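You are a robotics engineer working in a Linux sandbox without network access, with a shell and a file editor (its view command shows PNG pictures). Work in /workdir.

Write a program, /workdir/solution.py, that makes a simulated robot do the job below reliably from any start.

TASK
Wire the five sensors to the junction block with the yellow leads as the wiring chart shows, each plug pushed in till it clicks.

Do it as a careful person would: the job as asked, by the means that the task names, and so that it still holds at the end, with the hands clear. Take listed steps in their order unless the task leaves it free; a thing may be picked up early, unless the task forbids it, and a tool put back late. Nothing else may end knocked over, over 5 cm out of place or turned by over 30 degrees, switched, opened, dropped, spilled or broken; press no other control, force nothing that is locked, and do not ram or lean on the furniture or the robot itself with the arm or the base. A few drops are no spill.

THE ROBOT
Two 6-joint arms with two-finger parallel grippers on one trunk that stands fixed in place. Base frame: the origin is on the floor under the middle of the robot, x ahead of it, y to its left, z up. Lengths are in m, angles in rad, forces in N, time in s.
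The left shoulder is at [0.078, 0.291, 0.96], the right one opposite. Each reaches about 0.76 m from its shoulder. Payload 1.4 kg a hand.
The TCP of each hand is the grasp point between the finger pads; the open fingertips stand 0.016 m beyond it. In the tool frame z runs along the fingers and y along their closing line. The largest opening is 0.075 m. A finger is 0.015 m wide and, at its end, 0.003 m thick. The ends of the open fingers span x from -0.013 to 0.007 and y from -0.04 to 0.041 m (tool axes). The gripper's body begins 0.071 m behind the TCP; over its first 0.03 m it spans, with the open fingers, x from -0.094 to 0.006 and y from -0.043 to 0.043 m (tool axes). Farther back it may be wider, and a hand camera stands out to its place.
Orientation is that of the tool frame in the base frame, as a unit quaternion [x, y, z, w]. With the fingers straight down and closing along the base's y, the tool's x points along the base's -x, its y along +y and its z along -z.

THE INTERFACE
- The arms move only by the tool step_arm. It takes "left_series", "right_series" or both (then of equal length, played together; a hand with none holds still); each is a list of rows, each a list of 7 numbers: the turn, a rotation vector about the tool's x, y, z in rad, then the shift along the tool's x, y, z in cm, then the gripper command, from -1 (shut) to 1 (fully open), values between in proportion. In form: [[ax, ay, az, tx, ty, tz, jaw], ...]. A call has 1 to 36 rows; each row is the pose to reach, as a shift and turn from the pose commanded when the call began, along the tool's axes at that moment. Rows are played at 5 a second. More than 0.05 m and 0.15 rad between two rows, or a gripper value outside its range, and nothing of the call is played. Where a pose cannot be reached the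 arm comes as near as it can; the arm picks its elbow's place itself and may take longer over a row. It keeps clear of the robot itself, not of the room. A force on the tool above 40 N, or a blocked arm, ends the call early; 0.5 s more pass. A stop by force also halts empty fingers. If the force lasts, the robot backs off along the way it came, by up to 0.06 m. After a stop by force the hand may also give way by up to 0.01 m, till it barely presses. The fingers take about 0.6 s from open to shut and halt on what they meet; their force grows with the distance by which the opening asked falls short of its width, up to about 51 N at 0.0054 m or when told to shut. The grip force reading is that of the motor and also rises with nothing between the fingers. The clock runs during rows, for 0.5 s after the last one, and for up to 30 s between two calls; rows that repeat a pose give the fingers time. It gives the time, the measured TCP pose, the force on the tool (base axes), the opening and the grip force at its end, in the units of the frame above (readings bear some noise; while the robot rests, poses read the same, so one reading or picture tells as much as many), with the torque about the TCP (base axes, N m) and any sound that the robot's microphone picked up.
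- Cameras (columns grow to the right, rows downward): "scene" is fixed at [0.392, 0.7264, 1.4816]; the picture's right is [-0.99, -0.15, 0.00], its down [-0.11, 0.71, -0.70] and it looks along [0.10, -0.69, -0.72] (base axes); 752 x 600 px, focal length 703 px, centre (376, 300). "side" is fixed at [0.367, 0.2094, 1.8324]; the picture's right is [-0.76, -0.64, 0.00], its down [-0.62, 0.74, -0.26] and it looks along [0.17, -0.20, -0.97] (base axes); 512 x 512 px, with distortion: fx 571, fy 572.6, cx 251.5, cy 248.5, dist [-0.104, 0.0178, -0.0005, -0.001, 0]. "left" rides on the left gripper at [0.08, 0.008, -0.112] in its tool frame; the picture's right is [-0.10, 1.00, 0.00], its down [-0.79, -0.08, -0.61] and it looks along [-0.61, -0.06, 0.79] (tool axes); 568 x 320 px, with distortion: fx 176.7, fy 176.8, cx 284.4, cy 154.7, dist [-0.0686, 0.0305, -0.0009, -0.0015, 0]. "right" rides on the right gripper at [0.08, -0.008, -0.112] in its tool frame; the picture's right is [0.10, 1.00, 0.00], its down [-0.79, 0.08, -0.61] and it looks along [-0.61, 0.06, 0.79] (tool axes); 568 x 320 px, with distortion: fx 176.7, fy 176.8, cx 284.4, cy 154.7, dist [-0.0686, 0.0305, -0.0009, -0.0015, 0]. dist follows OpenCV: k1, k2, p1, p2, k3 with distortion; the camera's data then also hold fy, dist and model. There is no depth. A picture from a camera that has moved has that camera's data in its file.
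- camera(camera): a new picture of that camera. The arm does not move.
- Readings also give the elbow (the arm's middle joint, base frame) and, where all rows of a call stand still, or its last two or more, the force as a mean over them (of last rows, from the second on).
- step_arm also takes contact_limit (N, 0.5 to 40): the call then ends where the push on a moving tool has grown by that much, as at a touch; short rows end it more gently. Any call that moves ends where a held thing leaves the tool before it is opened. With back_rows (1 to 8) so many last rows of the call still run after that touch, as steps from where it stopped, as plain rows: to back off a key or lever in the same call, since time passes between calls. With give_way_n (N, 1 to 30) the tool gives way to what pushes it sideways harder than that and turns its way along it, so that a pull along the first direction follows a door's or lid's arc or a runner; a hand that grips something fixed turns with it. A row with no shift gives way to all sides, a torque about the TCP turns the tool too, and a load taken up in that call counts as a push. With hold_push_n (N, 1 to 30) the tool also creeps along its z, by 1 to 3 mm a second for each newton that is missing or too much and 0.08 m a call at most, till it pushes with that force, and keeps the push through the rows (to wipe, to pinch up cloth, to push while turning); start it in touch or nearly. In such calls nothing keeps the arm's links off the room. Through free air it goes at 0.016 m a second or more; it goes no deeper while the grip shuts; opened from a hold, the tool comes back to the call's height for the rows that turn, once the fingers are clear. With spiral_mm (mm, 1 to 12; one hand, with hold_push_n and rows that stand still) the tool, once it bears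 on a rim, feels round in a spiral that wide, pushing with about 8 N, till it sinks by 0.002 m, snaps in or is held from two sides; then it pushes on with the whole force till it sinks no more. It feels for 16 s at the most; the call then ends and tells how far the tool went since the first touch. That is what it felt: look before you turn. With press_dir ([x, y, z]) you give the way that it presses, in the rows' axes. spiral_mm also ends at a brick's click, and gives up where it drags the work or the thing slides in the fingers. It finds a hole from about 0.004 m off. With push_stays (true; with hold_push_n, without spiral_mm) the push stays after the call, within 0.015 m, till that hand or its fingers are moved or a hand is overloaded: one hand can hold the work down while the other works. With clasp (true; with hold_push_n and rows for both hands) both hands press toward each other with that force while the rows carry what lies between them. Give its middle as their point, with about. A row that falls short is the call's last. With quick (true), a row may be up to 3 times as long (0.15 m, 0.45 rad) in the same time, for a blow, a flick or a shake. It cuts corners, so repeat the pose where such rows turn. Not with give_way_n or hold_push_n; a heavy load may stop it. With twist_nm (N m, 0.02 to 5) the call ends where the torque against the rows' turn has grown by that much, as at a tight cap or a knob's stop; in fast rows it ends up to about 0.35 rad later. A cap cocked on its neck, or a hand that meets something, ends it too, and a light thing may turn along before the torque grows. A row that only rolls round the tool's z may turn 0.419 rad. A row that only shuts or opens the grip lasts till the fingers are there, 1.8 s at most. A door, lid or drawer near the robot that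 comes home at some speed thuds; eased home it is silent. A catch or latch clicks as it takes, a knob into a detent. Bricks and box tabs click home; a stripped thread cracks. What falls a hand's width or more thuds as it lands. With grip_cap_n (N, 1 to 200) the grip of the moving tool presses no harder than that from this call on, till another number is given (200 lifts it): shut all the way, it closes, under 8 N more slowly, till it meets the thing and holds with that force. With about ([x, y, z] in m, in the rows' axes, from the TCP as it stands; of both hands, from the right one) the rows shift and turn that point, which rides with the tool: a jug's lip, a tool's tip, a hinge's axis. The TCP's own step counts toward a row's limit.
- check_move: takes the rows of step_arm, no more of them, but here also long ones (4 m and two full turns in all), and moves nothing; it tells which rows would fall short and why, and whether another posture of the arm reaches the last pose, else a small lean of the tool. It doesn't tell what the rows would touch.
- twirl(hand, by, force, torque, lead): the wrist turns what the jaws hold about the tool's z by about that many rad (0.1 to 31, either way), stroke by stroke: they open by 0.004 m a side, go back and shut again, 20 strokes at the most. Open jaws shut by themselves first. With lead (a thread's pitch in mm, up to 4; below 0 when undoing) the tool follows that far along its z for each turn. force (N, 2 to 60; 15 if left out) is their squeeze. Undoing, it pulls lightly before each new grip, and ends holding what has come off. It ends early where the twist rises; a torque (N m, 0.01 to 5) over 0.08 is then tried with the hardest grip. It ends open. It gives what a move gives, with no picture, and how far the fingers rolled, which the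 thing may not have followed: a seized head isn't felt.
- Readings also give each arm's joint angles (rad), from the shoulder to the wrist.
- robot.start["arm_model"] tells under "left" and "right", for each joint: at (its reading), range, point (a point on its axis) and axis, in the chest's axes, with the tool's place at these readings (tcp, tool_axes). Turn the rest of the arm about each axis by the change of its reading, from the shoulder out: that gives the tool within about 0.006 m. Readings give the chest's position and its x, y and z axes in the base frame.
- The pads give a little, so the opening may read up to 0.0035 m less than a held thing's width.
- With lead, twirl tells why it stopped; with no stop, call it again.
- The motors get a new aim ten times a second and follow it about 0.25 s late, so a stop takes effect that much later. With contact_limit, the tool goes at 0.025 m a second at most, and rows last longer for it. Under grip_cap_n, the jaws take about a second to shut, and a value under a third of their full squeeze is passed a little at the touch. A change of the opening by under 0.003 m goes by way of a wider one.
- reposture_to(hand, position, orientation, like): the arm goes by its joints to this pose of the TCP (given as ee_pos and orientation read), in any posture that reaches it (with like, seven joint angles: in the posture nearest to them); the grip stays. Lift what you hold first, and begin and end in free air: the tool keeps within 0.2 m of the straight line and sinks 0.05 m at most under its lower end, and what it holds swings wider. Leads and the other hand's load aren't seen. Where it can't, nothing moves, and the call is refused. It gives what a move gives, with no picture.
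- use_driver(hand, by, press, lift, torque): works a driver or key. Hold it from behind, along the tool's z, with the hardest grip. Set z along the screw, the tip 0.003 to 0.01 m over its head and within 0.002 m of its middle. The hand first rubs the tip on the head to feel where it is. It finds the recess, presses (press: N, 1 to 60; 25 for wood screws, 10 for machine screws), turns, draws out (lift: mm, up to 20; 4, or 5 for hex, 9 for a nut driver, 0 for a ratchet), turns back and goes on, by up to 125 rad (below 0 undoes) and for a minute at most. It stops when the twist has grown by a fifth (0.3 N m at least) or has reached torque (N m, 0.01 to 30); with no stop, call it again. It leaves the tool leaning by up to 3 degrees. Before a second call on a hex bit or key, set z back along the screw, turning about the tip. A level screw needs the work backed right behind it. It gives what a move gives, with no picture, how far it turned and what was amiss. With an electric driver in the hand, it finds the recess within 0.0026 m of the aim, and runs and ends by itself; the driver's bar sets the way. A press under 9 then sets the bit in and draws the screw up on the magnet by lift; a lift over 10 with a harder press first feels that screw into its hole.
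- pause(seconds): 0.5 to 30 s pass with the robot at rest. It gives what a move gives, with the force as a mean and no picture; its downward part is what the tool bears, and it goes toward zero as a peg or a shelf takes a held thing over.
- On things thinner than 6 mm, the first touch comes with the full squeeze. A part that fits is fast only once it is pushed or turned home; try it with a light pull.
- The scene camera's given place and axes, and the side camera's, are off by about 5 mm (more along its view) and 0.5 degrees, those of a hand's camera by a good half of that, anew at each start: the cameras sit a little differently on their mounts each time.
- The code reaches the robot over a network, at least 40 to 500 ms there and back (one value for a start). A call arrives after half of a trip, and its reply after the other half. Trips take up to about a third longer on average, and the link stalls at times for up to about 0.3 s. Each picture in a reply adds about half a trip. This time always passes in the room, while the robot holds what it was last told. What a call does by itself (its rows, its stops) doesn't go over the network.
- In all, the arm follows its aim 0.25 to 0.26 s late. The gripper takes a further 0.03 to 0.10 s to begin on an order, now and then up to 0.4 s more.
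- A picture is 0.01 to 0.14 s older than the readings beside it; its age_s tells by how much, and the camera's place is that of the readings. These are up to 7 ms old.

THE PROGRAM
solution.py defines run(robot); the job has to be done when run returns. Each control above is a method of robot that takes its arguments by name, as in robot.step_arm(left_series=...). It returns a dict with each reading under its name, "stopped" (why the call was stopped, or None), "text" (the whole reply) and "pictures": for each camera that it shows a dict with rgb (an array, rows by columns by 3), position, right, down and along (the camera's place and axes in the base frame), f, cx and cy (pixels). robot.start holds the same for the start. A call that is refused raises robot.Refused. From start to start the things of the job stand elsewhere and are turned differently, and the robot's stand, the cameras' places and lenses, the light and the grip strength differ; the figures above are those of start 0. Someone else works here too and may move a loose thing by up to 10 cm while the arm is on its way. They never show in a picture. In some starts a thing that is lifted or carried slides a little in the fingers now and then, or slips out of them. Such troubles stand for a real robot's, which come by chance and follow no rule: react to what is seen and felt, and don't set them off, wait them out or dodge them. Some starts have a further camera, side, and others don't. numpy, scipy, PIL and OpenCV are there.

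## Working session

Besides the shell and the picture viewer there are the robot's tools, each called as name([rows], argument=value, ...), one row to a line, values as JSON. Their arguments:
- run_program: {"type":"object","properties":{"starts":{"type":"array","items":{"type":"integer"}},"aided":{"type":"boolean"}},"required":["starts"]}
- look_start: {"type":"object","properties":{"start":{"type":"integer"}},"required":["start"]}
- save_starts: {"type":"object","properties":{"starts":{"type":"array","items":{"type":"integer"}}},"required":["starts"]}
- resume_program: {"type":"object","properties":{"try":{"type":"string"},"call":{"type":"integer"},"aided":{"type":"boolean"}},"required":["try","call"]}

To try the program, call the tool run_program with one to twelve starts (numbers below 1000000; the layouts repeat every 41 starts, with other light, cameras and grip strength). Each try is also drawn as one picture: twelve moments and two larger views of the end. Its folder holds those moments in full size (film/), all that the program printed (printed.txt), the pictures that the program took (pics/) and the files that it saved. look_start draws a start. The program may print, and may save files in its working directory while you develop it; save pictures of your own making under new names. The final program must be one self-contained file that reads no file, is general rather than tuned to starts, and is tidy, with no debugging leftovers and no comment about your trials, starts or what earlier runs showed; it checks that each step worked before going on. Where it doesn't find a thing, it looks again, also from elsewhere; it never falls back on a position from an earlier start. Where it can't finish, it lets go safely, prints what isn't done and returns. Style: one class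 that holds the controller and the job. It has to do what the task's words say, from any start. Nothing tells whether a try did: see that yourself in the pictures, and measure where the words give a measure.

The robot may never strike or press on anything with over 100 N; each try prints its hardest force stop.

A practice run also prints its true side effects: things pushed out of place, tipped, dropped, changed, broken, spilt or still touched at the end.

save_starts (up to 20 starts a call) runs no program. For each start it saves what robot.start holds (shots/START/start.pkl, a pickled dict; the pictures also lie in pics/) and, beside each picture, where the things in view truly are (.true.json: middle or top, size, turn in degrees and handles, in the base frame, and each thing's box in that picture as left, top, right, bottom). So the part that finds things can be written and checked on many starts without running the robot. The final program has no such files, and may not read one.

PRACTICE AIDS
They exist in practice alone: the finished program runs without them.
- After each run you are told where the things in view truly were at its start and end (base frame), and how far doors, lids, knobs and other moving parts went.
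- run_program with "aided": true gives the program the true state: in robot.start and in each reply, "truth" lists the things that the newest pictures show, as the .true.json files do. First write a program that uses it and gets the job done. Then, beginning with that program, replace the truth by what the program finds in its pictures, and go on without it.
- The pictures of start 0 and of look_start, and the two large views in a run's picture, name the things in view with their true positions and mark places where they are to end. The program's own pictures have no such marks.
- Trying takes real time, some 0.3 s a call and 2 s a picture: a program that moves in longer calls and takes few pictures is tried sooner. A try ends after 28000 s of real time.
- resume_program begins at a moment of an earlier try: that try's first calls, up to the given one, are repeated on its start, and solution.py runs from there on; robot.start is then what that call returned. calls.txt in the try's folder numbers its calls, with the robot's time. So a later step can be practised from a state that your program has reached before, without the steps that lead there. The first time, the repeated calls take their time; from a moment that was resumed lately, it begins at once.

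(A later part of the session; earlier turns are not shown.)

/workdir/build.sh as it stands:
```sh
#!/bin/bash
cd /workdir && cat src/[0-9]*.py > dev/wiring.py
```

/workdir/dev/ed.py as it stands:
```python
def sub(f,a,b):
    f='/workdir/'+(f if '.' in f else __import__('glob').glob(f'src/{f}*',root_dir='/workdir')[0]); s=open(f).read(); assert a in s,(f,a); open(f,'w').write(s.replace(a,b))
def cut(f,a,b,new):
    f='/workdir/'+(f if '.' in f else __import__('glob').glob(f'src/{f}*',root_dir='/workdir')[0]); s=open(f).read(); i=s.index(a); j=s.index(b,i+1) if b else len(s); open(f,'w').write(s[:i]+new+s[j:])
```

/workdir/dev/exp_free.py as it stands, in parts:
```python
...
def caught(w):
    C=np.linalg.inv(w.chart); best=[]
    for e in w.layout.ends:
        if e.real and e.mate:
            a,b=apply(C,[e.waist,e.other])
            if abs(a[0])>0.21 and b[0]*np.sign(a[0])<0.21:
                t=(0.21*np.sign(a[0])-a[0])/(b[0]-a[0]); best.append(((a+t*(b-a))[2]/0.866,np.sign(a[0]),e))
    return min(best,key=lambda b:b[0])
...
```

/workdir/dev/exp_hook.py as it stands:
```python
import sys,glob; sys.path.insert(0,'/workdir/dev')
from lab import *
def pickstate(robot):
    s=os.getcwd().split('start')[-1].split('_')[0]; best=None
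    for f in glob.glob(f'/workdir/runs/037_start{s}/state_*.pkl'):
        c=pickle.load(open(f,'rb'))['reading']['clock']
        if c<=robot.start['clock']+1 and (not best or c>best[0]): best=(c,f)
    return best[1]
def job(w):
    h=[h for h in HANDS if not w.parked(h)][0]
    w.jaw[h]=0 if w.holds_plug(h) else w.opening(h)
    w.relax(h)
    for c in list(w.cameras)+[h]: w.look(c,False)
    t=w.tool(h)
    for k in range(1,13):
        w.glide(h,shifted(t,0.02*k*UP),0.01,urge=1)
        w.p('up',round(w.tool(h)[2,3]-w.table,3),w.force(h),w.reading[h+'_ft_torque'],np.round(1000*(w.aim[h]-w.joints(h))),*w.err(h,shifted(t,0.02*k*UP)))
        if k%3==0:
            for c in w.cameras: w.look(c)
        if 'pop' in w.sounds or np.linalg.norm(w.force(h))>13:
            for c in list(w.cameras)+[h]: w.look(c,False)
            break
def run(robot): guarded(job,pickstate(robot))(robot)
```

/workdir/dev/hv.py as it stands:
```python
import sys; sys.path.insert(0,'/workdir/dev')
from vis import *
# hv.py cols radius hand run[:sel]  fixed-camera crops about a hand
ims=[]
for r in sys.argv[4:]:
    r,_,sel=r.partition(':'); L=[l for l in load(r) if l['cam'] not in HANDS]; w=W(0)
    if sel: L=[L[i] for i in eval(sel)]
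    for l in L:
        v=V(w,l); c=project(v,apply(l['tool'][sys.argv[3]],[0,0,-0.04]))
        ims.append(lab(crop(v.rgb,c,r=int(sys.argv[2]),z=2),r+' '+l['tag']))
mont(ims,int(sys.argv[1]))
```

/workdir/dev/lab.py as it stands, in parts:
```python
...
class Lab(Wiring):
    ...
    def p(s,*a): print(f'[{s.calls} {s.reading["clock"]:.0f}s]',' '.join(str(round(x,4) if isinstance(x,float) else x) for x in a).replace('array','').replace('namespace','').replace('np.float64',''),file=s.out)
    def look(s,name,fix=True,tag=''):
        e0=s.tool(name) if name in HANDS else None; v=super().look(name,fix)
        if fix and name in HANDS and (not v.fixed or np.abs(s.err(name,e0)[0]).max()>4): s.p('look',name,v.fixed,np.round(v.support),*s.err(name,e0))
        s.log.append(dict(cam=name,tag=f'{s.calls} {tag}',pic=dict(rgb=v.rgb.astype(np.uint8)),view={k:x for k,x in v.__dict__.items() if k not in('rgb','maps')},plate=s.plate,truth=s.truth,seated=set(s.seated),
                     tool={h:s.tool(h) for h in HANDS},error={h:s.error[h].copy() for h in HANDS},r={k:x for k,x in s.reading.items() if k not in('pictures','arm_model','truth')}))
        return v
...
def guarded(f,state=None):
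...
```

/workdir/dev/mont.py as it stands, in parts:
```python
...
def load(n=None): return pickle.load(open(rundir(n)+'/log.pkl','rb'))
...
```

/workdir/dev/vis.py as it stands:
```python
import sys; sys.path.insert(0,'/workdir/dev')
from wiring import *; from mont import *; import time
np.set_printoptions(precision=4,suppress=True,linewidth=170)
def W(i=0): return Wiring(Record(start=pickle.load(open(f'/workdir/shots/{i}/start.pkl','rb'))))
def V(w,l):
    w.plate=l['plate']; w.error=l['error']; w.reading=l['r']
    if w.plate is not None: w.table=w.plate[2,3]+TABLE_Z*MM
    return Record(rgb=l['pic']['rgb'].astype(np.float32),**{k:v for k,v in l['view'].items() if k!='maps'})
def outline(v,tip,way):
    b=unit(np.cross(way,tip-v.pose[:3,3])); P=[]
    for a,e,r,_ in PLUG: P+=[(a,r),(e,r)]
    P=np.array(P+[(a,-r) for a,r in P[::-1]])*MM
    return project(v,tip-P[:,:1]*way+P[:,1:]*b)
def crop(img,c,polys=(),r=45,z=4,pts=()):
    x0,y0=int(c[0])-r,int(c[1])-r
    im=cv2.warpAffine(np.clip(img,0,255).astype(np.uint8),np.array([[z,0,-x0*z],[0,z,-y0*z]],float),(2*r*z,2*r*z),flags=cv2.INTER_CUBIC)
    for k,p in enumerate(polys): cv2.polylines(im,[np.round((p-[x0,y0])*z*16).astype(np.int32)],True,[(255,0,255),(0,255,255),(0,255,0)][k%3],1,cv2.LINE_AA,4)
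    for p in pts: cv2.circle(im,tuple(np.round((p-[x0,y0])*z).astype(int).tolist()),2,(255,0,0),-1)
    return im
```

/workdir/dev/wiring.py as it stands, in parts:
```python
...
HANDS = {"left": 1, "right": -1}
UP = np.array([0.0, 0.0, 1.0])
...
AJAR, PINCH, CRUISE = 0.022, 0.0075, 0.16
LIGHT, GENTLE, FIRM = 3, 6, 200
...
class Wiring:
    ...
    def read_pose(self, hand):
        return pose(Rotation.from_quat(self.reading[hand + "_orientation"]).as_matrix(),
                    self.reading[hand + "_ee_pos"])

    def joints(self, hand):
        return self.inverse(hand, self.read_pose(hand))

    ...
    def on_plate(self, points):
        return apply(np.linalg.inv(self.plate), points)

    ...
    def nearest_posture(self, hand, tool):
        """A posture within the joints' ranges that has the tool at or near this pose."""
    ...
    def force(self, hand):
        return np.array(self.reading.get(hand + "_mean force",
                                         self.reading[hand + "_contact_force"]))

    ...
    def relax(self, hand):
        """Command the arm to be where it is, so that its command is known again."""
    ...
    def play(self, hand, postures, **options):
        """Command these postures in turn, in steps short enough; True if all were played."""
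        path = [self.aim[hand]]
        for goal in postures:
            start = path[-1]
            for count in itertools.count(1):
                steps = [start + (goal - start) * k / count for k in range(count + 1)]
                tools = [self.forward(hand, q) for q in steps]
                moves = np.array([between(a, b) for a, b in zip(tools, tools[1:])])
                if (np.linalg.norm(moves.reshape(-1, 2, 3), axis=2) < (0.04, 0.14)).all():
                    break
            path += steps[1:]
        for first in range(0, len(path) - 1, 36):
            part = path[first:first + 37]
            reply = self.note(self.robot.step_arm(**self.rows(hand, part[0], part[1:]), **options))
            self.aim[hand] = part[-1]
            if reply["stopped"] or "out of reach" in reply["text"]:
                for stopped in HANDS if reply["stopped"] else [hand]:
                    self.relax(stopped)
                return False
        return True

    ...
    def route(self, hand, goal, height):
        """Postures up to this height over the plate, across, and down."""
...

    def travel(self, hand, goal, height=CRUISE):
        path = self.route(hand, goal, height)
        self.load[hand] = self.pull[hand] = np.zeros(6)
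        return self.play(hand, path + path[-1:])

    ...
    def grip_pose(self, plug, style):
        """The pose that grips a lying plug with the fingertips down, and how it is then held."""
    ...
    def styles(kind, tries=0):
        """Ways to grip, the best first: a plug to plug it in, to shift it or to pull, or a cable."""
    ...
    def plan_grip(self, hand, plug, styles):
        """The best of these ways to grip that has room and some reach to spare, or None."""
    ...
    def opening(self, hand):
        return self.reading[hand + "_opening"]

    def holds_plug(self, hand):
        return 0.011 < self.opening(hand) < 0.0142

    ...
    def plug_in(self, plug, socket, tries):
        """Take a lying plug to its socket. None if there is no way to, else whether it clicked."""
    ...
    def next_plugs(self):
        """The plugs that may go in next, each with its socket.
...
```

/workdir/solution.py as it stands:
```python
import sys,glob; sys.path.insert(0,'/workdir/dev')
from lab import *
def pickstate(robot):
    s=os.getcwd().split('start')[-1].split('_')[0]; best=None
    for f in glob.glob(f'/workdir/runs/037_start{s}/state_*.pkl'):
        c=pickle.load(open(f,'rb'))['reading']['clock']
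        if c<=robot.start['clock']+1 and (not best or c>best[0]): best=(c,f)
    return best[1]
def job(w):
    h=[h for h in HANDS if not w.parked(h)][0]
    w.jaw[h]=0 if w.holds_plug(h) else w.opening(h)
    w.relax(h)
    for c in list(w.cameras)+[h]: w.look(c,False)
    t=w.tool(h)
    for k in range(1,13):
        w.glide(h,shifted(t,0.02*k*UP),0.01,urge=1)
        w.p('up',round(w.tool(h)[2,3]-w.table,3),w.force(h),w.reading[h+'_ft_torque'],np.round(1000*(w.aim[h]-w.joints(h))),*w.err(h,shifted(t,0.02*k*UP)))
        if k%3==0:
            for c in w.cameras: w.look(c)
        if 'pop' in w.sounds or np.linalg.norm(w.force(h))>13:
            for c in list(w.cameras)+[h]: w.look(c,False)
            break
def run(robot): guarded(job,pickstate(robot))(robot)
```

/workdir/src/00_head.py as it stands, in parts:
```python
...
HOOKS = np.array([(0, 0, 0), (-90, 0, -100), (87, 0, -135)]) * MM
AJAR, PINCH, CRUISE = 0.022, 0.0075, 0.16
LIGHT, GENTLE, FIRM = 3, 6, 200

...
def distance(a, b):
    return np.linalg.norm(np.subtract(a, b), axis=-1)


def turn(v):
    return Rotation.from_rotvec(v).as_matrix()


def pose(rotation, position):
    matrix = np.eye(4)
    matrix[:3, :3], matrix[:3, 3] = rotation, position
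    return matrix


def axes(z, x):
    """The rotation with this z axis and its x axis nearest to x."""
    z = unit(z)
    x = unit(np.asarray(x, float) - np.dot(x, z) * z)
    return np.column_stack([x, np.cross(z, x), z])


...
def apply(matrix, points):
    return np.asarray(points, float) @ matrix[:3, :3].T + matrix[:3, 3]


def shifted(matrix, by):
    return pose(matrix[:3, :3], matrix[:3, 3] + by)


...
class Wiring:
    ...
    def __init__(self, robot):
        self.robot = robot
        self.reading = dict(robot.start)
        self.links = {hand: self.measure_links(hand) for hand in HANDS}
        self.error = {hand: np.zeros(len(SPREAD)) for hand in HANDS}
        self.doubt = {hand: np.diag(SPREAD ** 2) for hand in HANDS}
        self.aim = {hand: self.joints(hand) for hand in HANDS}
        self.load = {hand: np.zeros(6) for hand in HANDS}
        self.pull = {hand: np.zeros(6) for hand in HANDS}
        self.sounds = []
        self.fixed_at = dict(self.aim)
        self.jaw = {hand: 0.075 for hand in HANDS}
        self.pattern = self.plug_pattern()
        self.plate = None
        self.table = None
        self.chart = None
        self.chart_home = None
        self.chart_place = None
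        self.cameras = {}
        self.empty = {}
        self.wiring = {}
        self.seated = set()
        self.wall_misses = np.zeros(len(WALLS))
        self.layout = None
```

```bash
cd /workdir && grep -h -o -E 'stopped in row [0-9]+ \([a-z]+ hand\): .*' runs/*/out.txt | sed -E 's/[0-9]+/N/g; s/left hand|right hand//' | sort | uniq -c; python - <<'E'
import sys; sys.path.insert(0,'dev')
from ed import *
sub('00',"        self.sounds = []\n","        self.sounds = []\n        self.stop = \"\"\n        self.wary = dict.fromkeys(HANDS, False)\n")
sub('20',"            self.aim[hand] = part[-1]\n","            self.aim[hand], self.stop = part[-1], reply[\"stopped\"] or \"\"\n")
sub('20','''if reply["stopped"] or "out of reach" in reply["text"]:
                for stopped in HANDS if reply["stopped"] else [hand]:''','''if self.stop or "out of reach" in reply["text"]:
                for stopped in HANDS if self.stop else [hand]:''')
cut('20',"    def travel(self",None,'''    def shed(self, hand, nod):
        """Tip the hand's camera (nod above 0) or heel down and rise, so that a loop slides off."""
        tool = self.tool(hand)
        wrist, rotation = apply(tool, WRIST), turn(nod * tool[:3, 1]) @ axes(-UP, tool[:3, 0]) 
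        wrist[2] = max(wrist[2] - 0.02, self.table + 0.25)
        rotation = turn(-nod * tool[:3, 1]) @ axes(-UP, np.cross(UP, tool[:3, 1]))
        tipped = pose(rotation, wrist - rotation @ WRIST)
        self.p('SHED', nod, self.on_plate(tool[:3, 3]), self.force(hand), self.reading[hand + '_ft_torque']); [self.look(c, tag='caught') for c in self.cameras]  #DEV
        self.play(hand, [self.nearest_posture(hand, shifted(tipped, up * UP))
                         for up in (0, 0.06, 0.12)], contact_limit=TUG)
        [self.look(c, tag='shed') for c in self.cameras]  #DEV

    def travel(self, hand, goal, height=CRUISE, onward=()):
        """Take the hand to a pose, then on to these postures; True if it got there.

        A hand that has been among the finished leads' loops feels for one that it has caught.
        """
        self.load[hand] = self.pull[hand] = np.zeros(6)
        for nod in (1.3, -1.0, 1.5, -1.3) * self.wary[hand] + (None,):
            path = self.route(hand, goal, height) + list(onward)
            if self.play(hand, path + path[-1:], **{"contact_limit": TUG} if nod else {}):
                return True
            if not nod or not self.stop or "left the tool" in self.stop:
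                break
            self.shed(hand, nod)
        return False

    def parked(self, hand):
        return HANDS[hand] * self.joints(hand)[0] > 1.5

    def park(self, hand):
        """Swing an arm out to its side, clear of the other arm and of the cameras' views."""
        ahead, aside = (np.array([HANDS[hand] * swing, -0.1, 0.15, 1.35, 0, 0])
                        for swing in (0.6, 1.75))
        if self.plate is None:
            self.play(hand, [ahead, aside])
        elif not self.parked(hand):
            self.travel(hand, self.tool(hand, ahead), 0.2, [aside])
        self.wary[hand] &= not self.parked(hand)
''')
sub('20','''        wrist, rotation = apply(tool, WRIST), turn(nod * tool[:3, 1]) @ axes(-UP, tool[:3, 0]) 
''','''        wrist = apply(tool, WRIST)
''')
sub('00',"AJAR, PINCH","WRIST = np.array([-0.044, 0, -0.12])\nAJAR, PINCH")
sub('00',"LIGHT, GENTLE, FIRM = 3, 6, 200","LIGHT, GENTLE, FIRM, TUG = 3, 6, 200, 14")
E
./build.sh; cat > dev/exp_hook2.py <<'E'
import sys,glob; sys.path.insert(0,'/workdir/dev')
from lab import *
from exp_hook import pickstate
def job(w):
    h=[h for h in HANDS if not w.parked(h)][0]
    w.jaw[h]=PINCH if w.holds_plug(h) else w.opening(h)
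    w.relax(h); w.wary[h]=True
    if w.holds_plug(h):
        plug,socket=w.next_plugs()[0]; style=w.plan_grip(h,plug,w.styles('plug'))
        w.pick=lambda *a: w.grip_pose(plug,style)[1]
        w.p('result',w.plug_in(plug,socket,0))
    w.park(h)
    for c in w.cameras: w.look(c)
    w.p('end',w.sounds)
def run(robot): guarded(job,pickstate(robot))(robot)
E
cp dev/exp_hook2.py solution.py
```

```text
      3 stopped in row N (): it sank and bears again, or is held from two sides; the commanded pose is now the measured one
      1 stopped in row N (): it sank and bears again, or is held from two sides; the commanded pose is now the measured one', 'clock': N.N, 'taken': '', 'the left tool went since the first touch': [-N.N, -N.N, -N.N], 'heard': 'snap', 'stopped in row N (left hand)': 'it sank and bears again, or is held from two sides; the commanded pose is now the measured one'}
      1 stopped in row N (): it sank and bears again, or is held from two sides; the commanded pose is now the measured one', 'clock': N.N, 'taken': '', 'the left tool went since the first touch': [-N.N, N.N, -N.N], 'heard': 'snap', 'stopped in row N (left hand)': 'it sank and bears again, or is held from two sides; the commanded pose is now the measured one'}
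      4 stopped in row N (): the arm was blocked (hand on something outside); the commanded pose is now the measured one
      1 stopped in row N (): the arm was blocked (hand on the other arm); the commanded pose is now the measured one
      3 stopped in row N (): the arm was blocked; the commanded pose is now the measured one
     28 stopped in row N (): the force on the tool passed its limit at N N (the readings are from after the stop); the commanded pose is now the measured one
     52 stopped in row N (): the held thing left the tool; the commanded pose is now the measured one
```

resume_program(try="037_start13", call=466, aided=true)

```text
start 13: the program ran to its end; ended at 783 s after 12 calls; force stops 0; side effects: none; picture: runs/041_start13/film.png
truly, at the start (base frame, m): sensor lead middle [0.544, -0.013, 0.743]; sensor plug middle [0.539, 0.265, 0.747], turned 2.0 degrees; sensor plug middle [0.549, -0.29, 0.747], turned 1.0 degrees; sensor lead middle [0.57, -0.168, 0.743]; sensor plug middle [0.587, 0.109, 0.747], turned -3.0 degrees; sensor plug middle [0.552, -0.445, 0.747], turned -3.0 degrees; sensor lead middle [0.616, -0.001, 0.743]; sensor plug middle [0.615, 0.276, 0.747], turned 7.0 degrees; sensor plug middle [0.599, -0.277, 0.747], turned -8.0 degrees; sensor lead middle [0.644, -0.108, 0.743]; sensor plug middle [0.677, 0.167, 0.747], turned -96.0 degrees; sensor plug middle [0.612, -0.383, 0.747], turned -14.0 degrees; sensor lead middle [0.67, 0.073, 0.743]; sensor plug middle [0.644, 0.348, 0.747], turned -7.0 degrees; sensor plug middle [0.687, -0.203, 0.747], turned -10.0 degrees; pump cover middle [0.15, 0.765, 0.747], turned -5.0 degrees
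truly, at the end (base frame, m): sensor lead middle [0.522, 0.008, 0.798]; sensor plug middle [0.467, 0.105, 0.794], turned -136.0 degrees; sensor plug middle [0.463, 0.024, 0.785], turned 179.0 degrees; sensor lead middle [0.55, -0.188, 0.824]; sensor plug middle [0.465, -0.144, 0.785], turned -23.0 degrees; sensor plug middle [0.466, -0.245, 0.793], turned -90.0 degrees; sensor lead middle [0.545, 0.033, 0.821]; sensor plug middle [0.466, 0.175, 0.794], turned 0.0 degrees; sensor plug middle [0.464, -0.102, 0.785], turned -180.0 degrees; sensor lead middle [0.541, -0.197, 0.878]; sensor plug middle [0.464, -0.061, 0.785], turned 0.0 degrees; sensor plug middle [0.466, -0.334, 0.793], turned -136.0 degrees; sensor lead middle [0.598, 0.022, 0.743]; sensor plug middle [0.65, 0.294, 0.747], turned 1.0 degrees; sensor plug middle [0.547, -0.249, 0.747], turned 2.0 degrees; pump cover middle [0.15, 0.765, 0.747], turned -5.0 degrees
```

```bash
cd /workdir; cat runs/041_start13/out.txt | cut -c1-220; python dev/hv.py 4 110 right '41_13'
```

```text
[448 737s]    >> step_arm stopped in row 4 (right hand): the force on the tool changed by as much as was asked; the commanded pose now lies on the row's line, as far along as the tool got
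[450 744s] SHED 1.3 [ 0.0786 -0.1799  0.1044] [ 1.8 -0.9 -0.7] [-0.02, 0.0, 0.0]
[458 783s] end ['snap']
```

View /workdir/tmp/m.png

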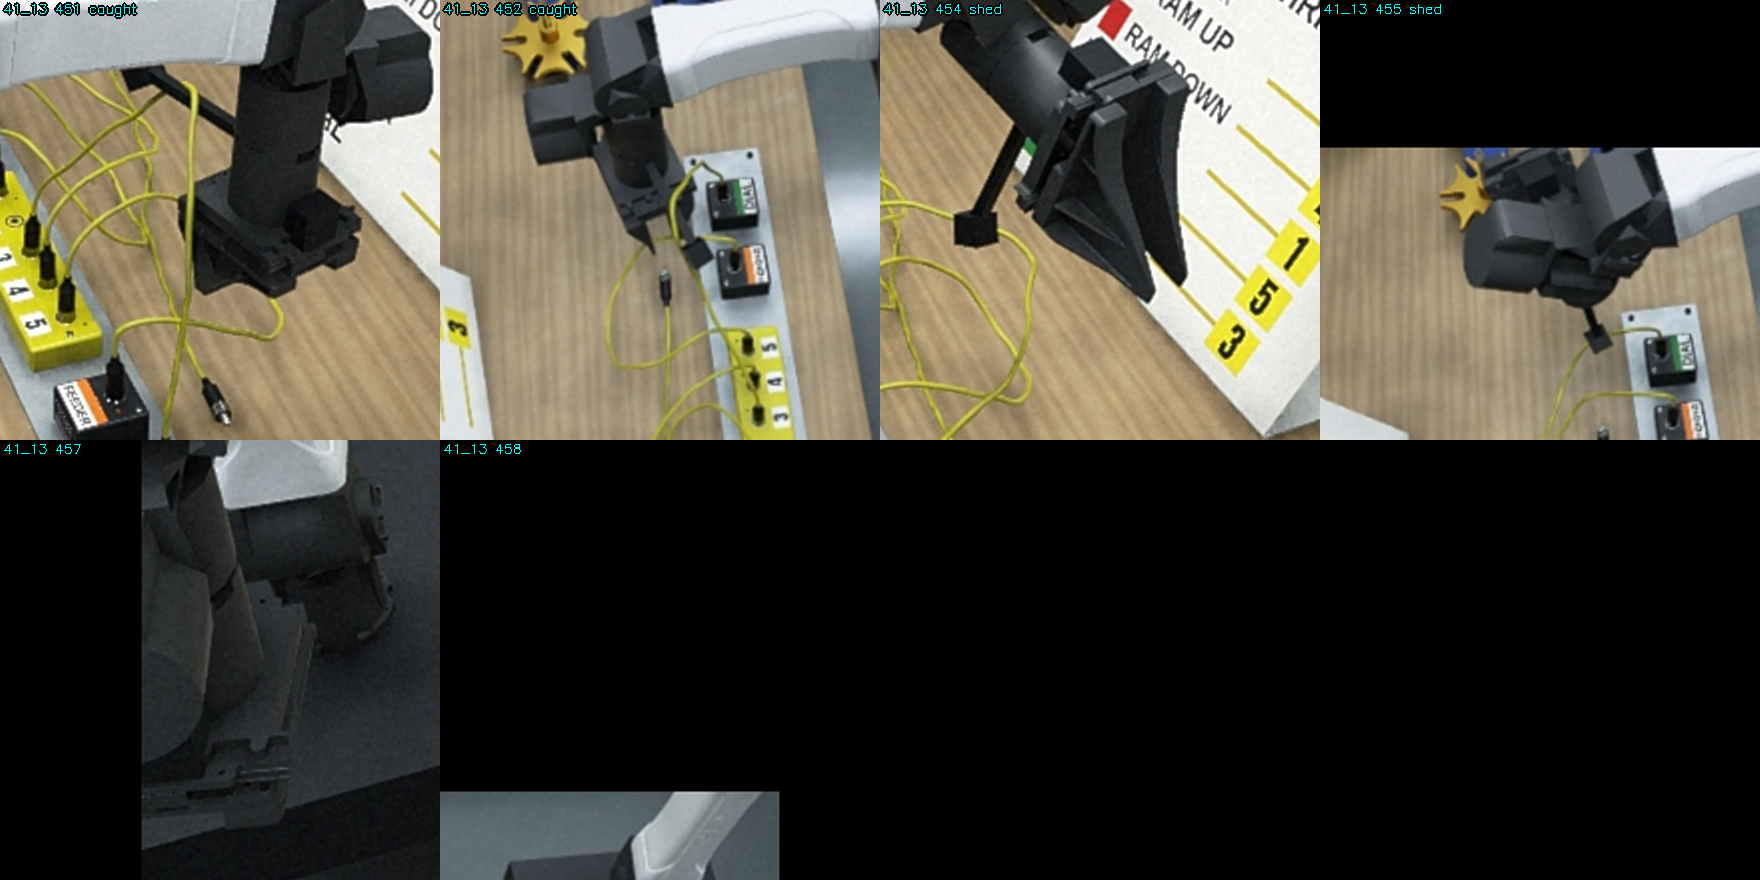

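resume_program(try="037_start6", call=348)

```text
start 6: the program ran to its end; ended at 647 s after 5 calls; force stops 0; side effects: sw lead3 b is still touched; sw lead3 a does not stay where it was left; picture: runs/042_start6/film.png
truly, at the start (base frame, m): sensor lead middle [0.512, 0.033, 0.745]; sensor plug middle [0.518, 0.311, 0.747], turned 176.0 degrees; sensor plug middle [0.515, -0.244, 0.747], turned -3.0 degrees; sensor lead middle [0.56, -0.042, 0.744]; sensor plug middle [0.591, 0.233, 0.747], turned -1.0 degrees; sensor plug middle [0.554, -0.318, 0.747], turned 19.0 degrees; sensor lead middle [0.548, 0.12, 0.743]; sensor plug middle [0.528, 0.397, 0.747], turned 6.0 degrees; sensor plug middle [0.569, -0.156, 0.747], turned 3.0 degrees; sensor lead middle [0.647, -0.109, 0.743]; sensor plug middle [0.678, 0.166, 0.747], turned -5.0 degrees; sensor plug middle [0.616, -0.385, 0.747], turned -6.0 degrees; sensor lead middle [0.757, -0.043, 0.743]; sensor plug middle [0.791, 0.232, 0.747], turned -6.0 degrees; sensor plug middle [0.723, -0.318, 0.747], turned -7.0 degrees; foot bush middle [0.447, -0.558, 0.755], turned 180.0 degrees
truly, at the end (base frame, m): sensor lead middle [0.541, 0.075, 0.82]; sensor plug middle [0.467, 0.155, 0.793], turned -135.0 degrees; sensor plug middle [0.464, 0.073, 0.785], turned -135.0 degrees; sensor lead middle [0.548, -0.128, 0.82]; sensor plug middle [0.465, -0.094, 0.786], turned 0.0 degrees; sensor plug middle [0.465, -0.195, 0.794], turned -91.0 degrees; sensor lead middle [-0.051, -0.661, 0.823]; sensor plug middle [0.026, -0.525, 1.008], turned 110.0 degrees; sensor lead middle [0.647, -0.109, 0.743]; sensor plug middle [0.678, 0.166, 0.747], turned -5.0 degrees; sensor plug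 middle [0.616, -0.385, 0.747], turned -5.0 degrees; sensor lead middle [0.757, -0.043, 0.743]; sensor plug middle [0.791, 0.232, 0.747], turned -6.0 degrees; sensor plug middle [0.723, -0.318, 0.747], turned -7.0 degrees; pump cover middle [0.15, 0.815, 0.747], turned -5.0 degrees; pump housing middle [-0.05, 0.885, 0.799], turned 0.0 degrees
```

resume_program(try="037_start14", call=256)

```text
start 14: the program ran to its end; ended at 577 s after 45 calls; force stops 0; side effects: none; picture: runs/043_start14/film.png
truly, at the start (base frame, m): sensor lead middle [0.501, 0.113, 0.744]; sensor plug middle [0.491, 0.389, 0.747], turned -4.0 degrees; sensor plug middle [0.514, -0.163, 0.747], turned -36.0 degrees; sensor lead middle [0.503, 0.017, 0.744]; sensor plug middle [0.52, 0.293, 0.747], turned 2.0 degrees; sensor plug middle [0.497, -0.26, 0.747], turned 8.0 degrees; sensor lead middle [0.512, 0.091, 0.744]; sensor plug middle [0.563, 0.363, 0.747], turned 38.0 degrees; sensor plug middle [0.464, -0.182, 0.747], turned -4.0 degrees; sensor lead middle [0.639, -0.052, 0.743]; sensor plug middle [0.667, 0.224, 0.747], turned 4.0 degrees; sensor plug middle [0.603, -0.327, 0.747], turned -3.0 degrees; sensor lead middle [0.705, 0.064, 0.743]; sensor plug middle [0.678, 0.34, 0.747], turned 10.0 degrees; sensor plug middle [0.732, -0.212, 0.747], turned 10.0 degrees; foot bush middle [0.397, -0.508, 0.755], turned 180.0 degrees
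truly, at the end (base frame, m): sensor lead middle [0.491, 0.171, 0.798]; sensor plug middle [0.417, 0.205, 0.793], turned -135.0 degrees; sensor plug middle [0.414, 0.124, 0.785], turned 180.0 degrees; sensor lead middle [0.445, 0.103, 0.822]; sensor plug middle [0.477, 0.073, 0.751], turned -20.0 degrees; sensor plug middle [0.528, 0.002, 0.747], turned -76.0 degrees; sensor lead middle [0.524, 0.155, 0.786]; sensor plug middle [0.59, 0.409, 0.747], turned 167.0 degrees; sensor plug middle [0.414, -0.002, 0.785], turned -179.0 degrees; sensor lead middle [0.639, -0.052, 0.743]; sensor plug middle [0.667, 0.224, 0.747], turned 4.0 degrees; sensor plug middle [0.603, -0.327, 0.747], turned -3.0 degrees; sensor lead middle [0.705, 0.064, 0.743]; sensor plug middle [0.678, 0.34, 0.747], turned 10.0 degrees; sensor plug middle [0.732, -0.212, 0.747], turned 10.0 degrees
```

```bash
cd /workdir; cat runs/042_start6/out.txt runs/043_start14/out.txt | grep -v press | cut -c1-150
```

```text
[334 610s] result None
[338 646s] end ['snap']
[241 454s] PLUG 3 [ 0.085  -0.22   -0.0255] [-0.0866 -0.9962  0.    ] ('right', (0.0), 0.35, (0.0))
[241 454s] lifted est [31.  -0.  21.9] 70 0 tilt 90 
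[242 454s] seen est [33.  -0.6 15.3] 82 0.26 tilt 102 
[242 454s] pivot plan (3, 0, 0.38)
[243 454s]    >> step_arm stopped in row 7 (right hand): the force on the tool changed by as much as was asked; the commanded pose now lies on the row
[245 465s] SHED 1.3 [ 0.0449 -0.1181  0.1222] [6.3 6.8 1.2] [-0.05, 0.03, 0.0]
[247 465s]    >> step_arm heard: pop
[247 465s]    >> step_arm stopped in row 15 (right hand): the force on the tool changed by as much as was asked; the commanded pose now lies on the ro
[251 478s]    >> step_arm heard: pop
[262 511s] pivot 4.4 [16.3 14.2  2.7  0.3 -0.9 -2.4 -5.7] 6.0
[264 513s] flat est [11.4 -0.6 42.7] 22 0 tilt 1 
[267 517s] walled est [ 8.1 -0.4 43.6] 22 0.19 tilt 2 
[271 525s] over est [ 8.1 -0.4 43.6] 22 0.19 tilt 0 
[271 525s] again est [10.3 -0.6 42.7] 26 0.27 tilt 4 
[275 528s] touch est [ 8.1 -0.4 43.6] 22 0.19 tilt 0 
[280 534s]    >> step_arm heard: snap
[283 542s] result True
[285 577s] end ['pop', 'pop', 'snap']
```

```bash
cd /workdir && python dev/hv.py 2 130 right '43_14:[0,1]'
```

```text
(no output)
```

View /workdir/tmp/m.png

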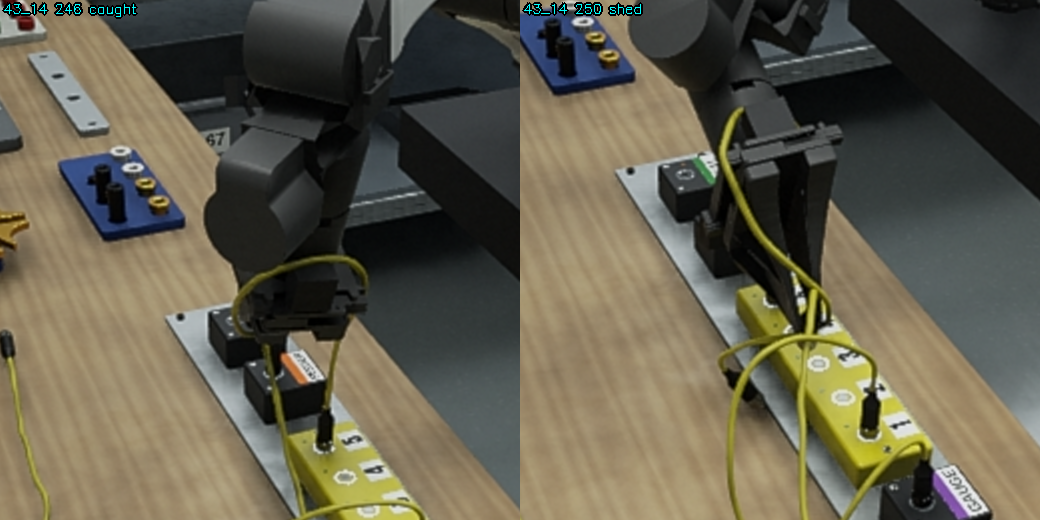

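```bash
cd /workdir && python - <<'E'
import sys; sys.path.insert(0,'dev')
from ed import *
sub('00',"        self.stop = \"\"\n","        self.felt = self.reading\n")
sub('20',"            self.aim[hand], self.stop = part[-1], reply[\"stopped\"] or \"\"\n","            self.aim[hand], self.felt = part[-1], reply\n")
sub('20','''if self.stop or "out of reach" in reply["text"]:
                for stopped in HANDS if self.stop else [hand]:''','''if reply["stopped"] or "out of reach" in reply["text"]:
                for stopped in HANDS if reply["stopped"] else [hand]:''')
cut('20',"    def shed(self","    def parked",'''    def tugged(self):
        """Whether the last move was ended by its limit on the force."""
        return "force on the tool changed" in (self.felt["stopped"] or "")

    def shed(self, hand):
        """Tip the hand's heel or camera down, whichever a loop tugs at, and rise out of it."""
        tool = self.tool(hand)
        wrist, side = apply(tool, WRIST), tool[:3, 1]
        twist = side @ (self.felt[hand + "_ft_torque"]
                        + np.cross(tool[:3, 3] - wrist, self.felt[hand + "_contact_force"]))
        self.p('SHED', twist, self.on_plate(tool[:3, 3]), self.felt[hand + '_contact_force'], self.felt[hand + '_ft_torque']); [self.look(c, tag='caught') for c in self.cameras]  #DEV
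        self.play(hand, [self.nearest_posture(hand, shifted(tool, -0.02 * UP))] * 2)
        rotation = turn(np.copysign(1.2, twist) * side) @ axes(-UP, np.cross(UP, side))
        wrist[2] = max(wrist[2] - 0.03, self.table + 0.22)
        tipped = pose(rotation, wrist - rotation @ WRIST)
        self.play(hand, [self.nearest_posture(hand, shifted(tipped, up * UP))
                         for up in (0, 0.06, 0.12)], contact_limit=TUG)
        [self.look(c, tag='shed') for c in self.cameras]  #DEV

    def travel(self, hand, goal, height=CRUISE, onward=()):
        """Take the hand to a pose, then on to these postures; True if it got there.

        A hand that has been among the finished leads' loops feels for one that it has caught.
        """
        self.load[hand] = self.pull[hand] = np.zeros(6)
        for guard in [{"contact_limit": TUG}] * 4 * self.wary[hand] + [{}]:
            path = self.route(hand, goal, height) + list(onward)
            if self.play(hand, path + path[-1:], **guard):
                return True
            if not self.tugged():
                break
            self.shed(hand)
        return False

''')
sub('00',"3, 6, 200, 14","3, 6, 200, 12")
sub('dev/exp_hook2.py',"plug,socket=w.next_plugs()[0];","plug,socket=min((e for e in w.layout.ends if e.real),key=lambda e:distance(e.waist,w.tool(h)[:3,3])),3;")
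sub('dev/exp_hook2.py',"    w.park(h)\n","    if not w.holds_plug(h): w.park(h)\n")
E
./build.sh; cp dev/exp_hook2.py solution.py
```

```text
(no output)
```

resume_program(try="037_start14", call=256)

```text
start 14: the program ran to its end; ended at 605 s after 86 calls; force stops 0; side effects: none; picture: runs/044_start14/film.png
truly, at the start (base frame, m): sensor lead middle [0.501, 0.113, 0.744]; sensor plug middle [0.491, 0.389, 0.747], turned -4.0 degrees; sensor plug middle [0.514, -0.163, 0.747], turned -36.0 degrees; sensor lead middle [0.503, 0.017, 0.744]; sensor plug middle [0.52, 0.293, 0.747], turned 2.0 degrees; sensor plug middle [0.497, -0.26, 0.747], turned 8.0 degrees; sensor lead middle [0.512, 0.091, 0.744]; sensor plug middle [0.563, 0.363, 0.747], turned 38.0 degrees; sensor plug middle [0.464, -0.182, 0.747], turned -4.0 degrees; sensor lead middle [0.639, -0.052, 0.743]; sensor plug middle [0.667, 0.224, 0.747], turned 4.0 degrees; sensor plug middle [0.603, -0.327, 0.747], turned -3.0 degrees; sensor lead middle [0.705, 0.064, 0.743]; sensor plug middle [0.678, 0.34, 0.747], turned 10.0 degrees; sensor plug middle [0.732, -0.212, 0.747], turned 10.0 degrees; foot bush middle [0.397, -0.508, 0.755], turned 180.0 degrees
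truly, at the end (base frame, m): sensor lead middle [0.489, 0.174, 0.797]; sensor plug middle [0.417, 0.205, 0.793], turned -135.0 degrees; sensor plug middle [0.414, 0.124, 0.785], turned 180.0 degrees; sensor lead middle [0.488, -0.061, 0.783]; sensor plug middle [0.413, -0.044, 0.786], turned 1.0 degrees; sensor plug middle [0.416, -0.145, 0.794], turned -42.0 degrees; sensor lead middle [0.518, 0.163, 0.789]; sensor plug middle [0.575, 0.415, 0.747], turned -11.0 degrees; sensor plug middle [0.414, -0.002, 0.785], turned 180.0 degrees; sensor lead middle [0.639, -0.052, 0.743]; sensor plug middle [0.667, 0.224, 0.747], turned 4.0 degrees; sensor plug middle [0.603, -0.327, 0.747], turned -3.0 degrees; sensor lead middle [0.705, 0.064, 0.743]; sensor plug middle [0.678, 0.34, 0.747], turned 10.0 degrees; sensor plug middle [0.732, -0.212, 0.747], turned 10.0 degrees
```

resume_program(try="037_start6", call=348)

```text
start 6: the program ran to its end; ended at 824 s after 113 calls; force stops 0; side effects: none; picture: runs/045_start6/film.png
truly, at the start (base frame, m): sensor lead middle [0.512, 0.033, 0.745]; sensor plug middle [0.518, 0.311, 0.747], turned 176.0 degrees; sensor plug middle [0.515, -0.244, 0.747], turned -3.0 degrees; sensor lead middle [0.56, -0.042, 0.744]; sensor plug middle [0.591, 0.233, 0.747], turned -1.0 degrees; sensor plug middle [0.554, -0.318, 0.747], turned 19.0 degrees; sensor lead middle [0.548, 0.12, 0.743]; sensor plug middle [0.528, 0.397, 0.747], turned 6.0 degrees; sensor plug middle [0.569, -0.156, 0.747], turned 3.0 degrees; sensor lead middle [0.647, -0.109, 0.743]; sensor plug middle [0.678, 0.166, 0.747], turned -5.0 degrees; sensor plug middle [0.616, -0.385, 0.747], turned -6.0 degrees; sensor lead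 middle [0.757, -0.043, 0.743]; sensor plug middle [0.791, 0.232, 0.747], turned -6.0 degrees; sensor plug middle [0.723, -0.318, 0.747], turned -7.0 degrees; foot bush middle [0.447, -0.558, 0.755], turned 180.0 degrees
truly, at the end (base frame, m): sensor lead middle [0.543, 0.08, 0.815]; sensor plug middle [0.467, 0.155, 0.793], turned -135.0 degrees; sensor plug middle [0.464, 0.074, 0.785], turned -135.0 degrees; sensor lead middle [0.535, -0.108, 0.793]; sensor plug middle [0.464, -0.095, 0.786], turned 0.0 degrees; sensor plug middle [0.466, -0.195, 0.794], turned -91.0 degrees; sensor lead middle [0.548, 0.042, 0.772]; sensor plug middle [0.572, 0.294, 0.747], turned 180.0 degrees; sensor plug middle [0.464, -0.052, 0.785], turned -180.0 degrees; sensor lead middle [0.647, -0.109, 0.743]; sensor plug middle [0.678, 0.166, 0.747], turned -5.0 degrees; sensor plug middle [0.616, -0.385, 0.747], turned -5.0 degrees; sensor lead middle [0.757, -0.043, 0.743]; sensor plug middle [0.791, 0.232, 0.747], turned -6.0 degrees; sensor plug middle [0.723, -0.318, 0.747], turned -7.0 degrees; pump cover middle [0.15, 0.815, 0.747], turned -5.0 degrees
```

resume_program(try="037_start13", call=466, aided=true)

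```text
start 13: the program ran to its end; ended at 783 s after 13 calls; force stops 0; side effects: none; picture: runs/046_start13/film.png
truly, at the start (base frame, m): sensor lead middle [0.544, -0.013, 0.743]; sensor plug middle [0.539, 0.265, 0.747], turned 2.0 degrees; sensor plug middle [0.549, -0.29, 0.747], turned 1.0 degrees; sensor lead middle [0.57, -0.168, 0.743]; sensor plug middle [0.587, 0.109, 0.747], turned -3.0 degrees; sensor plug middle [0.552, -0.445, 0.747], turned -3.0 degrees; sensor lead middle [0.616, -0.001, 0.743]; sensor plug middle [0.615, 0.276, 0.747], turned 7.0 degrees; sensor plug middle [0.599, -0.277, 0.747], turned -8.0 degrees; sensor lead middle [0.644, -0.108, 0.743]; sensor plug middle [0.677, 0.167, 0.747], turned -96.0 degrees; sensor plug middle [0.612, -0.383, 0.747], turned -14.0 degrees; sensor lead middle [0.67, 0.073, 0.743]; sensor plug middle [0.644, 0.348, 0.747], turned -7.0 degrees; sensor plug middle [0.687, -0.203, 0.747], turned -10.0 degrees; pump cover middle [0.15, 0.765, 0.747], turned -5.0 degrees
truly, at the end (base frame, m): sensor lead middle [0.522, 0.008, 0.798]; sensor plug middle [0.467, 0.105, 0.794], turned -136.0 degrees; sensor plug middle [0.463, 0.024, 0.785], turned 179.0 degrees; sensor lead middle [0.55, -0.188, 0.824]; sensor plug middle [0.465, -0.144, 0.785], turned -23.0 degrees; sensor plug middle [0.466, -0.245, 0.793], turned -90.0 degrees; sensor lead middle [0.545, 0.033, 0.821]; sensor plug middle [0.466, 0.175, 0.794], turned 0.0 degrees; sensor plug middle [0.464, -0.102, 0.785], turned -180.0 degrees; sensor lead middle [0.54, -0.197, 0.878]; sensor plug middle [0.464, -0.061, 0.785], turned 0.0 degrees; sensor plug middle [0.466, -0.334, 0.793], turned -136.0 degrees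; sensor lead middle [0.598, 0.022, 0.743]; sensor plug middle [0.65, 0.294, 0.747], turned 1.0 degrees; sensor plug middle [0.547, -0.249, 0.747], turned 2.0 degrees; pump cover middle [0.15, 0.765, 0.747], turned -5.0 degrees
```

```bash
cd /workdir; cat runs/044_start14/out.txt runs/045_start6/out.txt runs/046_start13/out.txt | grep -vE 'press| est ' | cut -c1-130
```

```text
[241 454s] PLUG 3 [ 0.085  -0.22   -0.0255] [-0.0866 -0.9962  0.    ] ('right', (0.0), 0.35, (0.0))
[242 454s] pivot plan (3, 0, 0.38)
[243 454s]    >> step_arm stopped in row 7 (right hand): the force on the tool changed by as much as was asked; the commanded pose
[245 464s] SHED 0.076 [ 0.0443 -0.1185  0.1206] [0.5, -0.8, -0.9] [-0.07, -0.02, -0.01]
[248 466s]    >> step_arm stopped in row 3 (right hand): the force on the tool changed by as much as was asked; the commanded pose
[253 474s]    >> step_arm stopped in row 4 (right hand): the force on the tool changed by as much as was asked; the commanded pose
[255 478s] SHED 0.293 [ 0.0382 -0.0931  0.1518] [-2.1, -2.4, -1.8] [-0.04, 0.0, -0.05]
[258 480s]    >> step_arm stopped in row 2 (right hand): the force on the tool changed by as much as was asked; the commanded pose
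[262 483s]    >> step_arm stopped in row 3 (right hand): the force on the tool changed by as much as was asked; the commanded pose
[264 488s] SHED 0.3863 [ 0.0326 -0.0935  0.147 ] [-2.7, -2.9, -1.0] [0.01, 0.01, -0.01]
[267 489s]    >> step_arm stopped in row 2 (right hand): the force on the tool changed by as much as was asked; the commanded pose
[271 493s]    >> step_arm stopped in row 15 (right hand): the force on the tool changed by as much as was asked; the commanded pos
[273 500s] SHED 0.8995 [ 0.0505 -0.0494  0.1529] [-7.1, -5.8, -3.2] [0.03, -0.08, 0.03]
[276 502s]    >> step_arm stopped in row 3 (right hand): the force on the tool changed by as much as was asked; the commanded pose
[280 506s]    >> step_arm stopped in row 7 (right hand): the force on the tool changed by as much as was asked; the commanded pose
[282 512s] SHED 0.982 [ 0.046  -0.045   0.1541] [-7.7, -6.4, -2.8] [0.02, -0.03, 0.0]
[285 513s]    >> step_arm stopped in row 3 (right hand): the force on the tool changed by as much as was asked; the commanded pose
[298 534s] pivot 3.8 [17.3 15.2  5.9  1.9 -0.7 -0.8] 5.6
[321 562s]    >> step_arm heard: snap
[324 570s] result True
[326 605s] end ['snap']
[334 610s] PLUG 3 [ 0.1227 -0.178  -0.0255] [ 0.2463 -0.9692  0.    ] ('right', (0.0), 0.35, (0.13))
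[335 610s] pivot plan (2, 0, 0.38)
[336 610s]    >> step_arm stopped in row 6 (right hand): the force on the tool changed by as much as was asked; the commanded pose
[338 620s] SHED 0.1684 [ 0.0685 -0.1103  0.1137] [-3.6, -3.1, -1.3] [-0.03, -0.03, -0.04]
[345 629s]    >> step_arm stopped in row 9 (right hand): the force on the tool changed by as much as was asked; the commanded pose
[347 634s] SHED -0.0657 [ 0.0465 -0.1064  0.1548] [1.8, 2.0, 1.1] [-0.02, 0.04, -0.04]
[354 650s]    >> step_arm stopped in row 3 (right hand): the force on the tool changed by as much as was asked; the commanded pose
[356 654s] SHED 0.0728 [0.0009 0.06   0.2304] [3.5, 0.5, 1.1] [-0.05, -0.03, -0.03]
[360 656s]    >> step_arm stopped in row 10 (right hand): the force on the tool changed by as much as was asked; the commanded pos
[365 664s]    >> step_arm stopped in row 3 (right hand): the force on the tool changed by as much as was asked; the commanded pose
[367 668s] SHED -0.1615 [ 0.0393 -0.0629  0.1561] [1.7, 1.4, -0.1] [-0.04, -0.04, 0.02]
[375 686s]    >> step_arm stopped in row 11 (right hand): the force on the tool changed by as much as was asked; the commanded pos
[377 691s] SHED 0.2169 [ 0.025  -0.0611  0.1473] [-1.8, -1.3, -1.0] [0.02, -0.01, 0.02]
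[381 693s]    >> step_arm stopped in row 3 (right hand): the force on the tool changed by as much as was asked; the commanded pose
[395 722s] pivot 3.8 [18.9 12.5  3.3  2.7 -0.6 -0.8] 5.6
[401 727s]    >> step_arm stopped in row 6 (right hand): the force on the tool changed by as much as was asked; the commanded pose
[403 734s] SHED 0.4047 [ 0.026  -0.0042  0.1547] [-3.3, -2.0, -1.3] [-0.01, -0.02, 0.01]
[407 736s]    >> step_arm stopped in row 5 (right hand): the force on the tool changed by as much as was asked; the commanded pose
[412 741s]    >> step_arm stopped in row 5 (right hand): the force on the tool changed by as much as was asked; the commanded pose
[414 747s] SHED 0.3105 [-0.0221 -0.0113  0.1545] [-3.5, -1.7, -2.2] [0.0, -0.07, -0.02]
[418 748s]    >> step_arm stopped in row 7 (right hand): the force on the tool changed by as much as was asked; the commanded pose
[440 781s]    >> step_arm heard: snap
[443 789s] result True
[446 823s] end ['snap', 'snap']
[448 737s]    >> step_arm stopped in row 4 (right hand): the force on the tool changed by as much as was asked; the commanded pose
[450 744s] SHED -0.0662 [ 0.0796 -0.1814  0.1052] [1.8, 0.4, 0.1] [-0.06, -0.03, -0.02]
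[459 783s] end ['snap']
```

```bash
cd /workdir && cat > dev/t33.py <<'E'
import sys; sys.path.insert(0,'/workdir/dev')
from vis import *
w=W(0)
def M(l,h):
    w.reading=l['r']; t=w.read_pose(h); F=np.array(l['r'][h+'_contact_force']); T=np.array(l['r'][h+'_ft_torque'])
    m=lambda p: T+np.cross(t[:3,3]-p,F)
    return [np.linalg.norm(m(apply(t,-w.links[h].tool))),np.linalg.norm(m(w.links[h].foot)),m(apply(t,WRIST))@t[:3,1],F[2],np.linalg.norm(F)]
A={0:[],1:[]}
for s in (0,13,14,18,6,3,9,19):
    for l in load(f'37_{s}'):
        h=l['cam']
        if h in HANDS and l['plate'] is not None and l['tool'][h][2,3]>0.80+0.03*(l['r'][h+'_opening']<0.015): A[int(l['r'][h+'_opening']<0.015)].append(M(l,h))
for k in A: print(k,len(A[k])); print(np.percentile(A[k],[0.5,50,90,99,100],axis=0))
for l in load('38_13')+load('39_6')+load('40_14'):
    if l['cam']=='scene': print(l['tag'],np.array(M(l,'right')))
print(w.links['left'])
E
python dev/t33.py
```

```text
0 387
[[ 0.0236  0.0866 -0.4486 -4.3     0.2348]
 [ 0.4453  0.6208  0.1775  0.2     2.9155]
 [ 1.1681  1.3895  0.7697  1.54    8.0197]
 [ 1.6713  1.9407  1.152   2.4    10.6712]
 [ 1.9131  2.2096  1.4339  2.8    11.8882]]
1 200
[[ 0.0323  0.0722 -0.3412 -2.9     0.4468]
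 [ 0.1825  0.5163  0.0073  0.7     1.8425]
 [ 0.4614  0.9495  0.2404  1.9     3.1787]
 [ 0.8474  1.3121  0.4194  2.904   5.4043]
 [ 1.1988  1.6537  0.6026  3.7     7.0774]]
448  [ 0.2491  0.4281 -0.001   0.4     1.5811]
454  [ 0.1188  0.3489  0.0308 -0.5     1.245 ]
459  [ 0.8693  4.5357 -0.3684 -9.4    12.1528]
467  [ 0.4381  0.8627  0.0159 -1.3     2.9086]
478  [0.1137 0.1767 0.0734 0.1    0.5477]
335  [1.0669 1.2719 0.2182 0.     6.3561]
341  [ 0.2975  1.1333 -0.2382 -2.3     2.3537]
346  [ 0.0945  0.1352 -0.0138  0.1     0.9   ]
351  [ 0.0636  0.3918 -0.0455 -0.9     0.9274]
358  [0.1307 0.3192 0.     0.5    0.6481]
242  [0.6697 0.7817 0.1672 0.     4.2544]
247  [ 0.423   0.6579 -0.261  -1.9     2.51  ]
252  [ 0.6439  0.6027 -0.1482  0.4     4.3451]
259  [ 0.1157  0.5621  0.0067 -1.      1.4142]
266  [ 0.3936  0.5949 -0.1779  0.      2.9732]
namespace(foot=array([0.06  , 0.2999, 0.9599]), shoulder=np.float64(0.020036964873314966), upper=np.float64(0.26395525470558967), fore=np.float64(0.2523043596437987), bend=np.float64(1.3303511797932681), wrist=np.float64(0.07399483613781777), tool=array([0.0439, 0.    , 0.1664]), ranges=array([[-3.0194,  2.5831],
       [-1.5359,  2.0595],
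       [-1.5359,  1.4835],
       [-1.5359,  1.5359],
       [-1.5359,  1.5359],
       [-2.0095,  2.0095]]))
```

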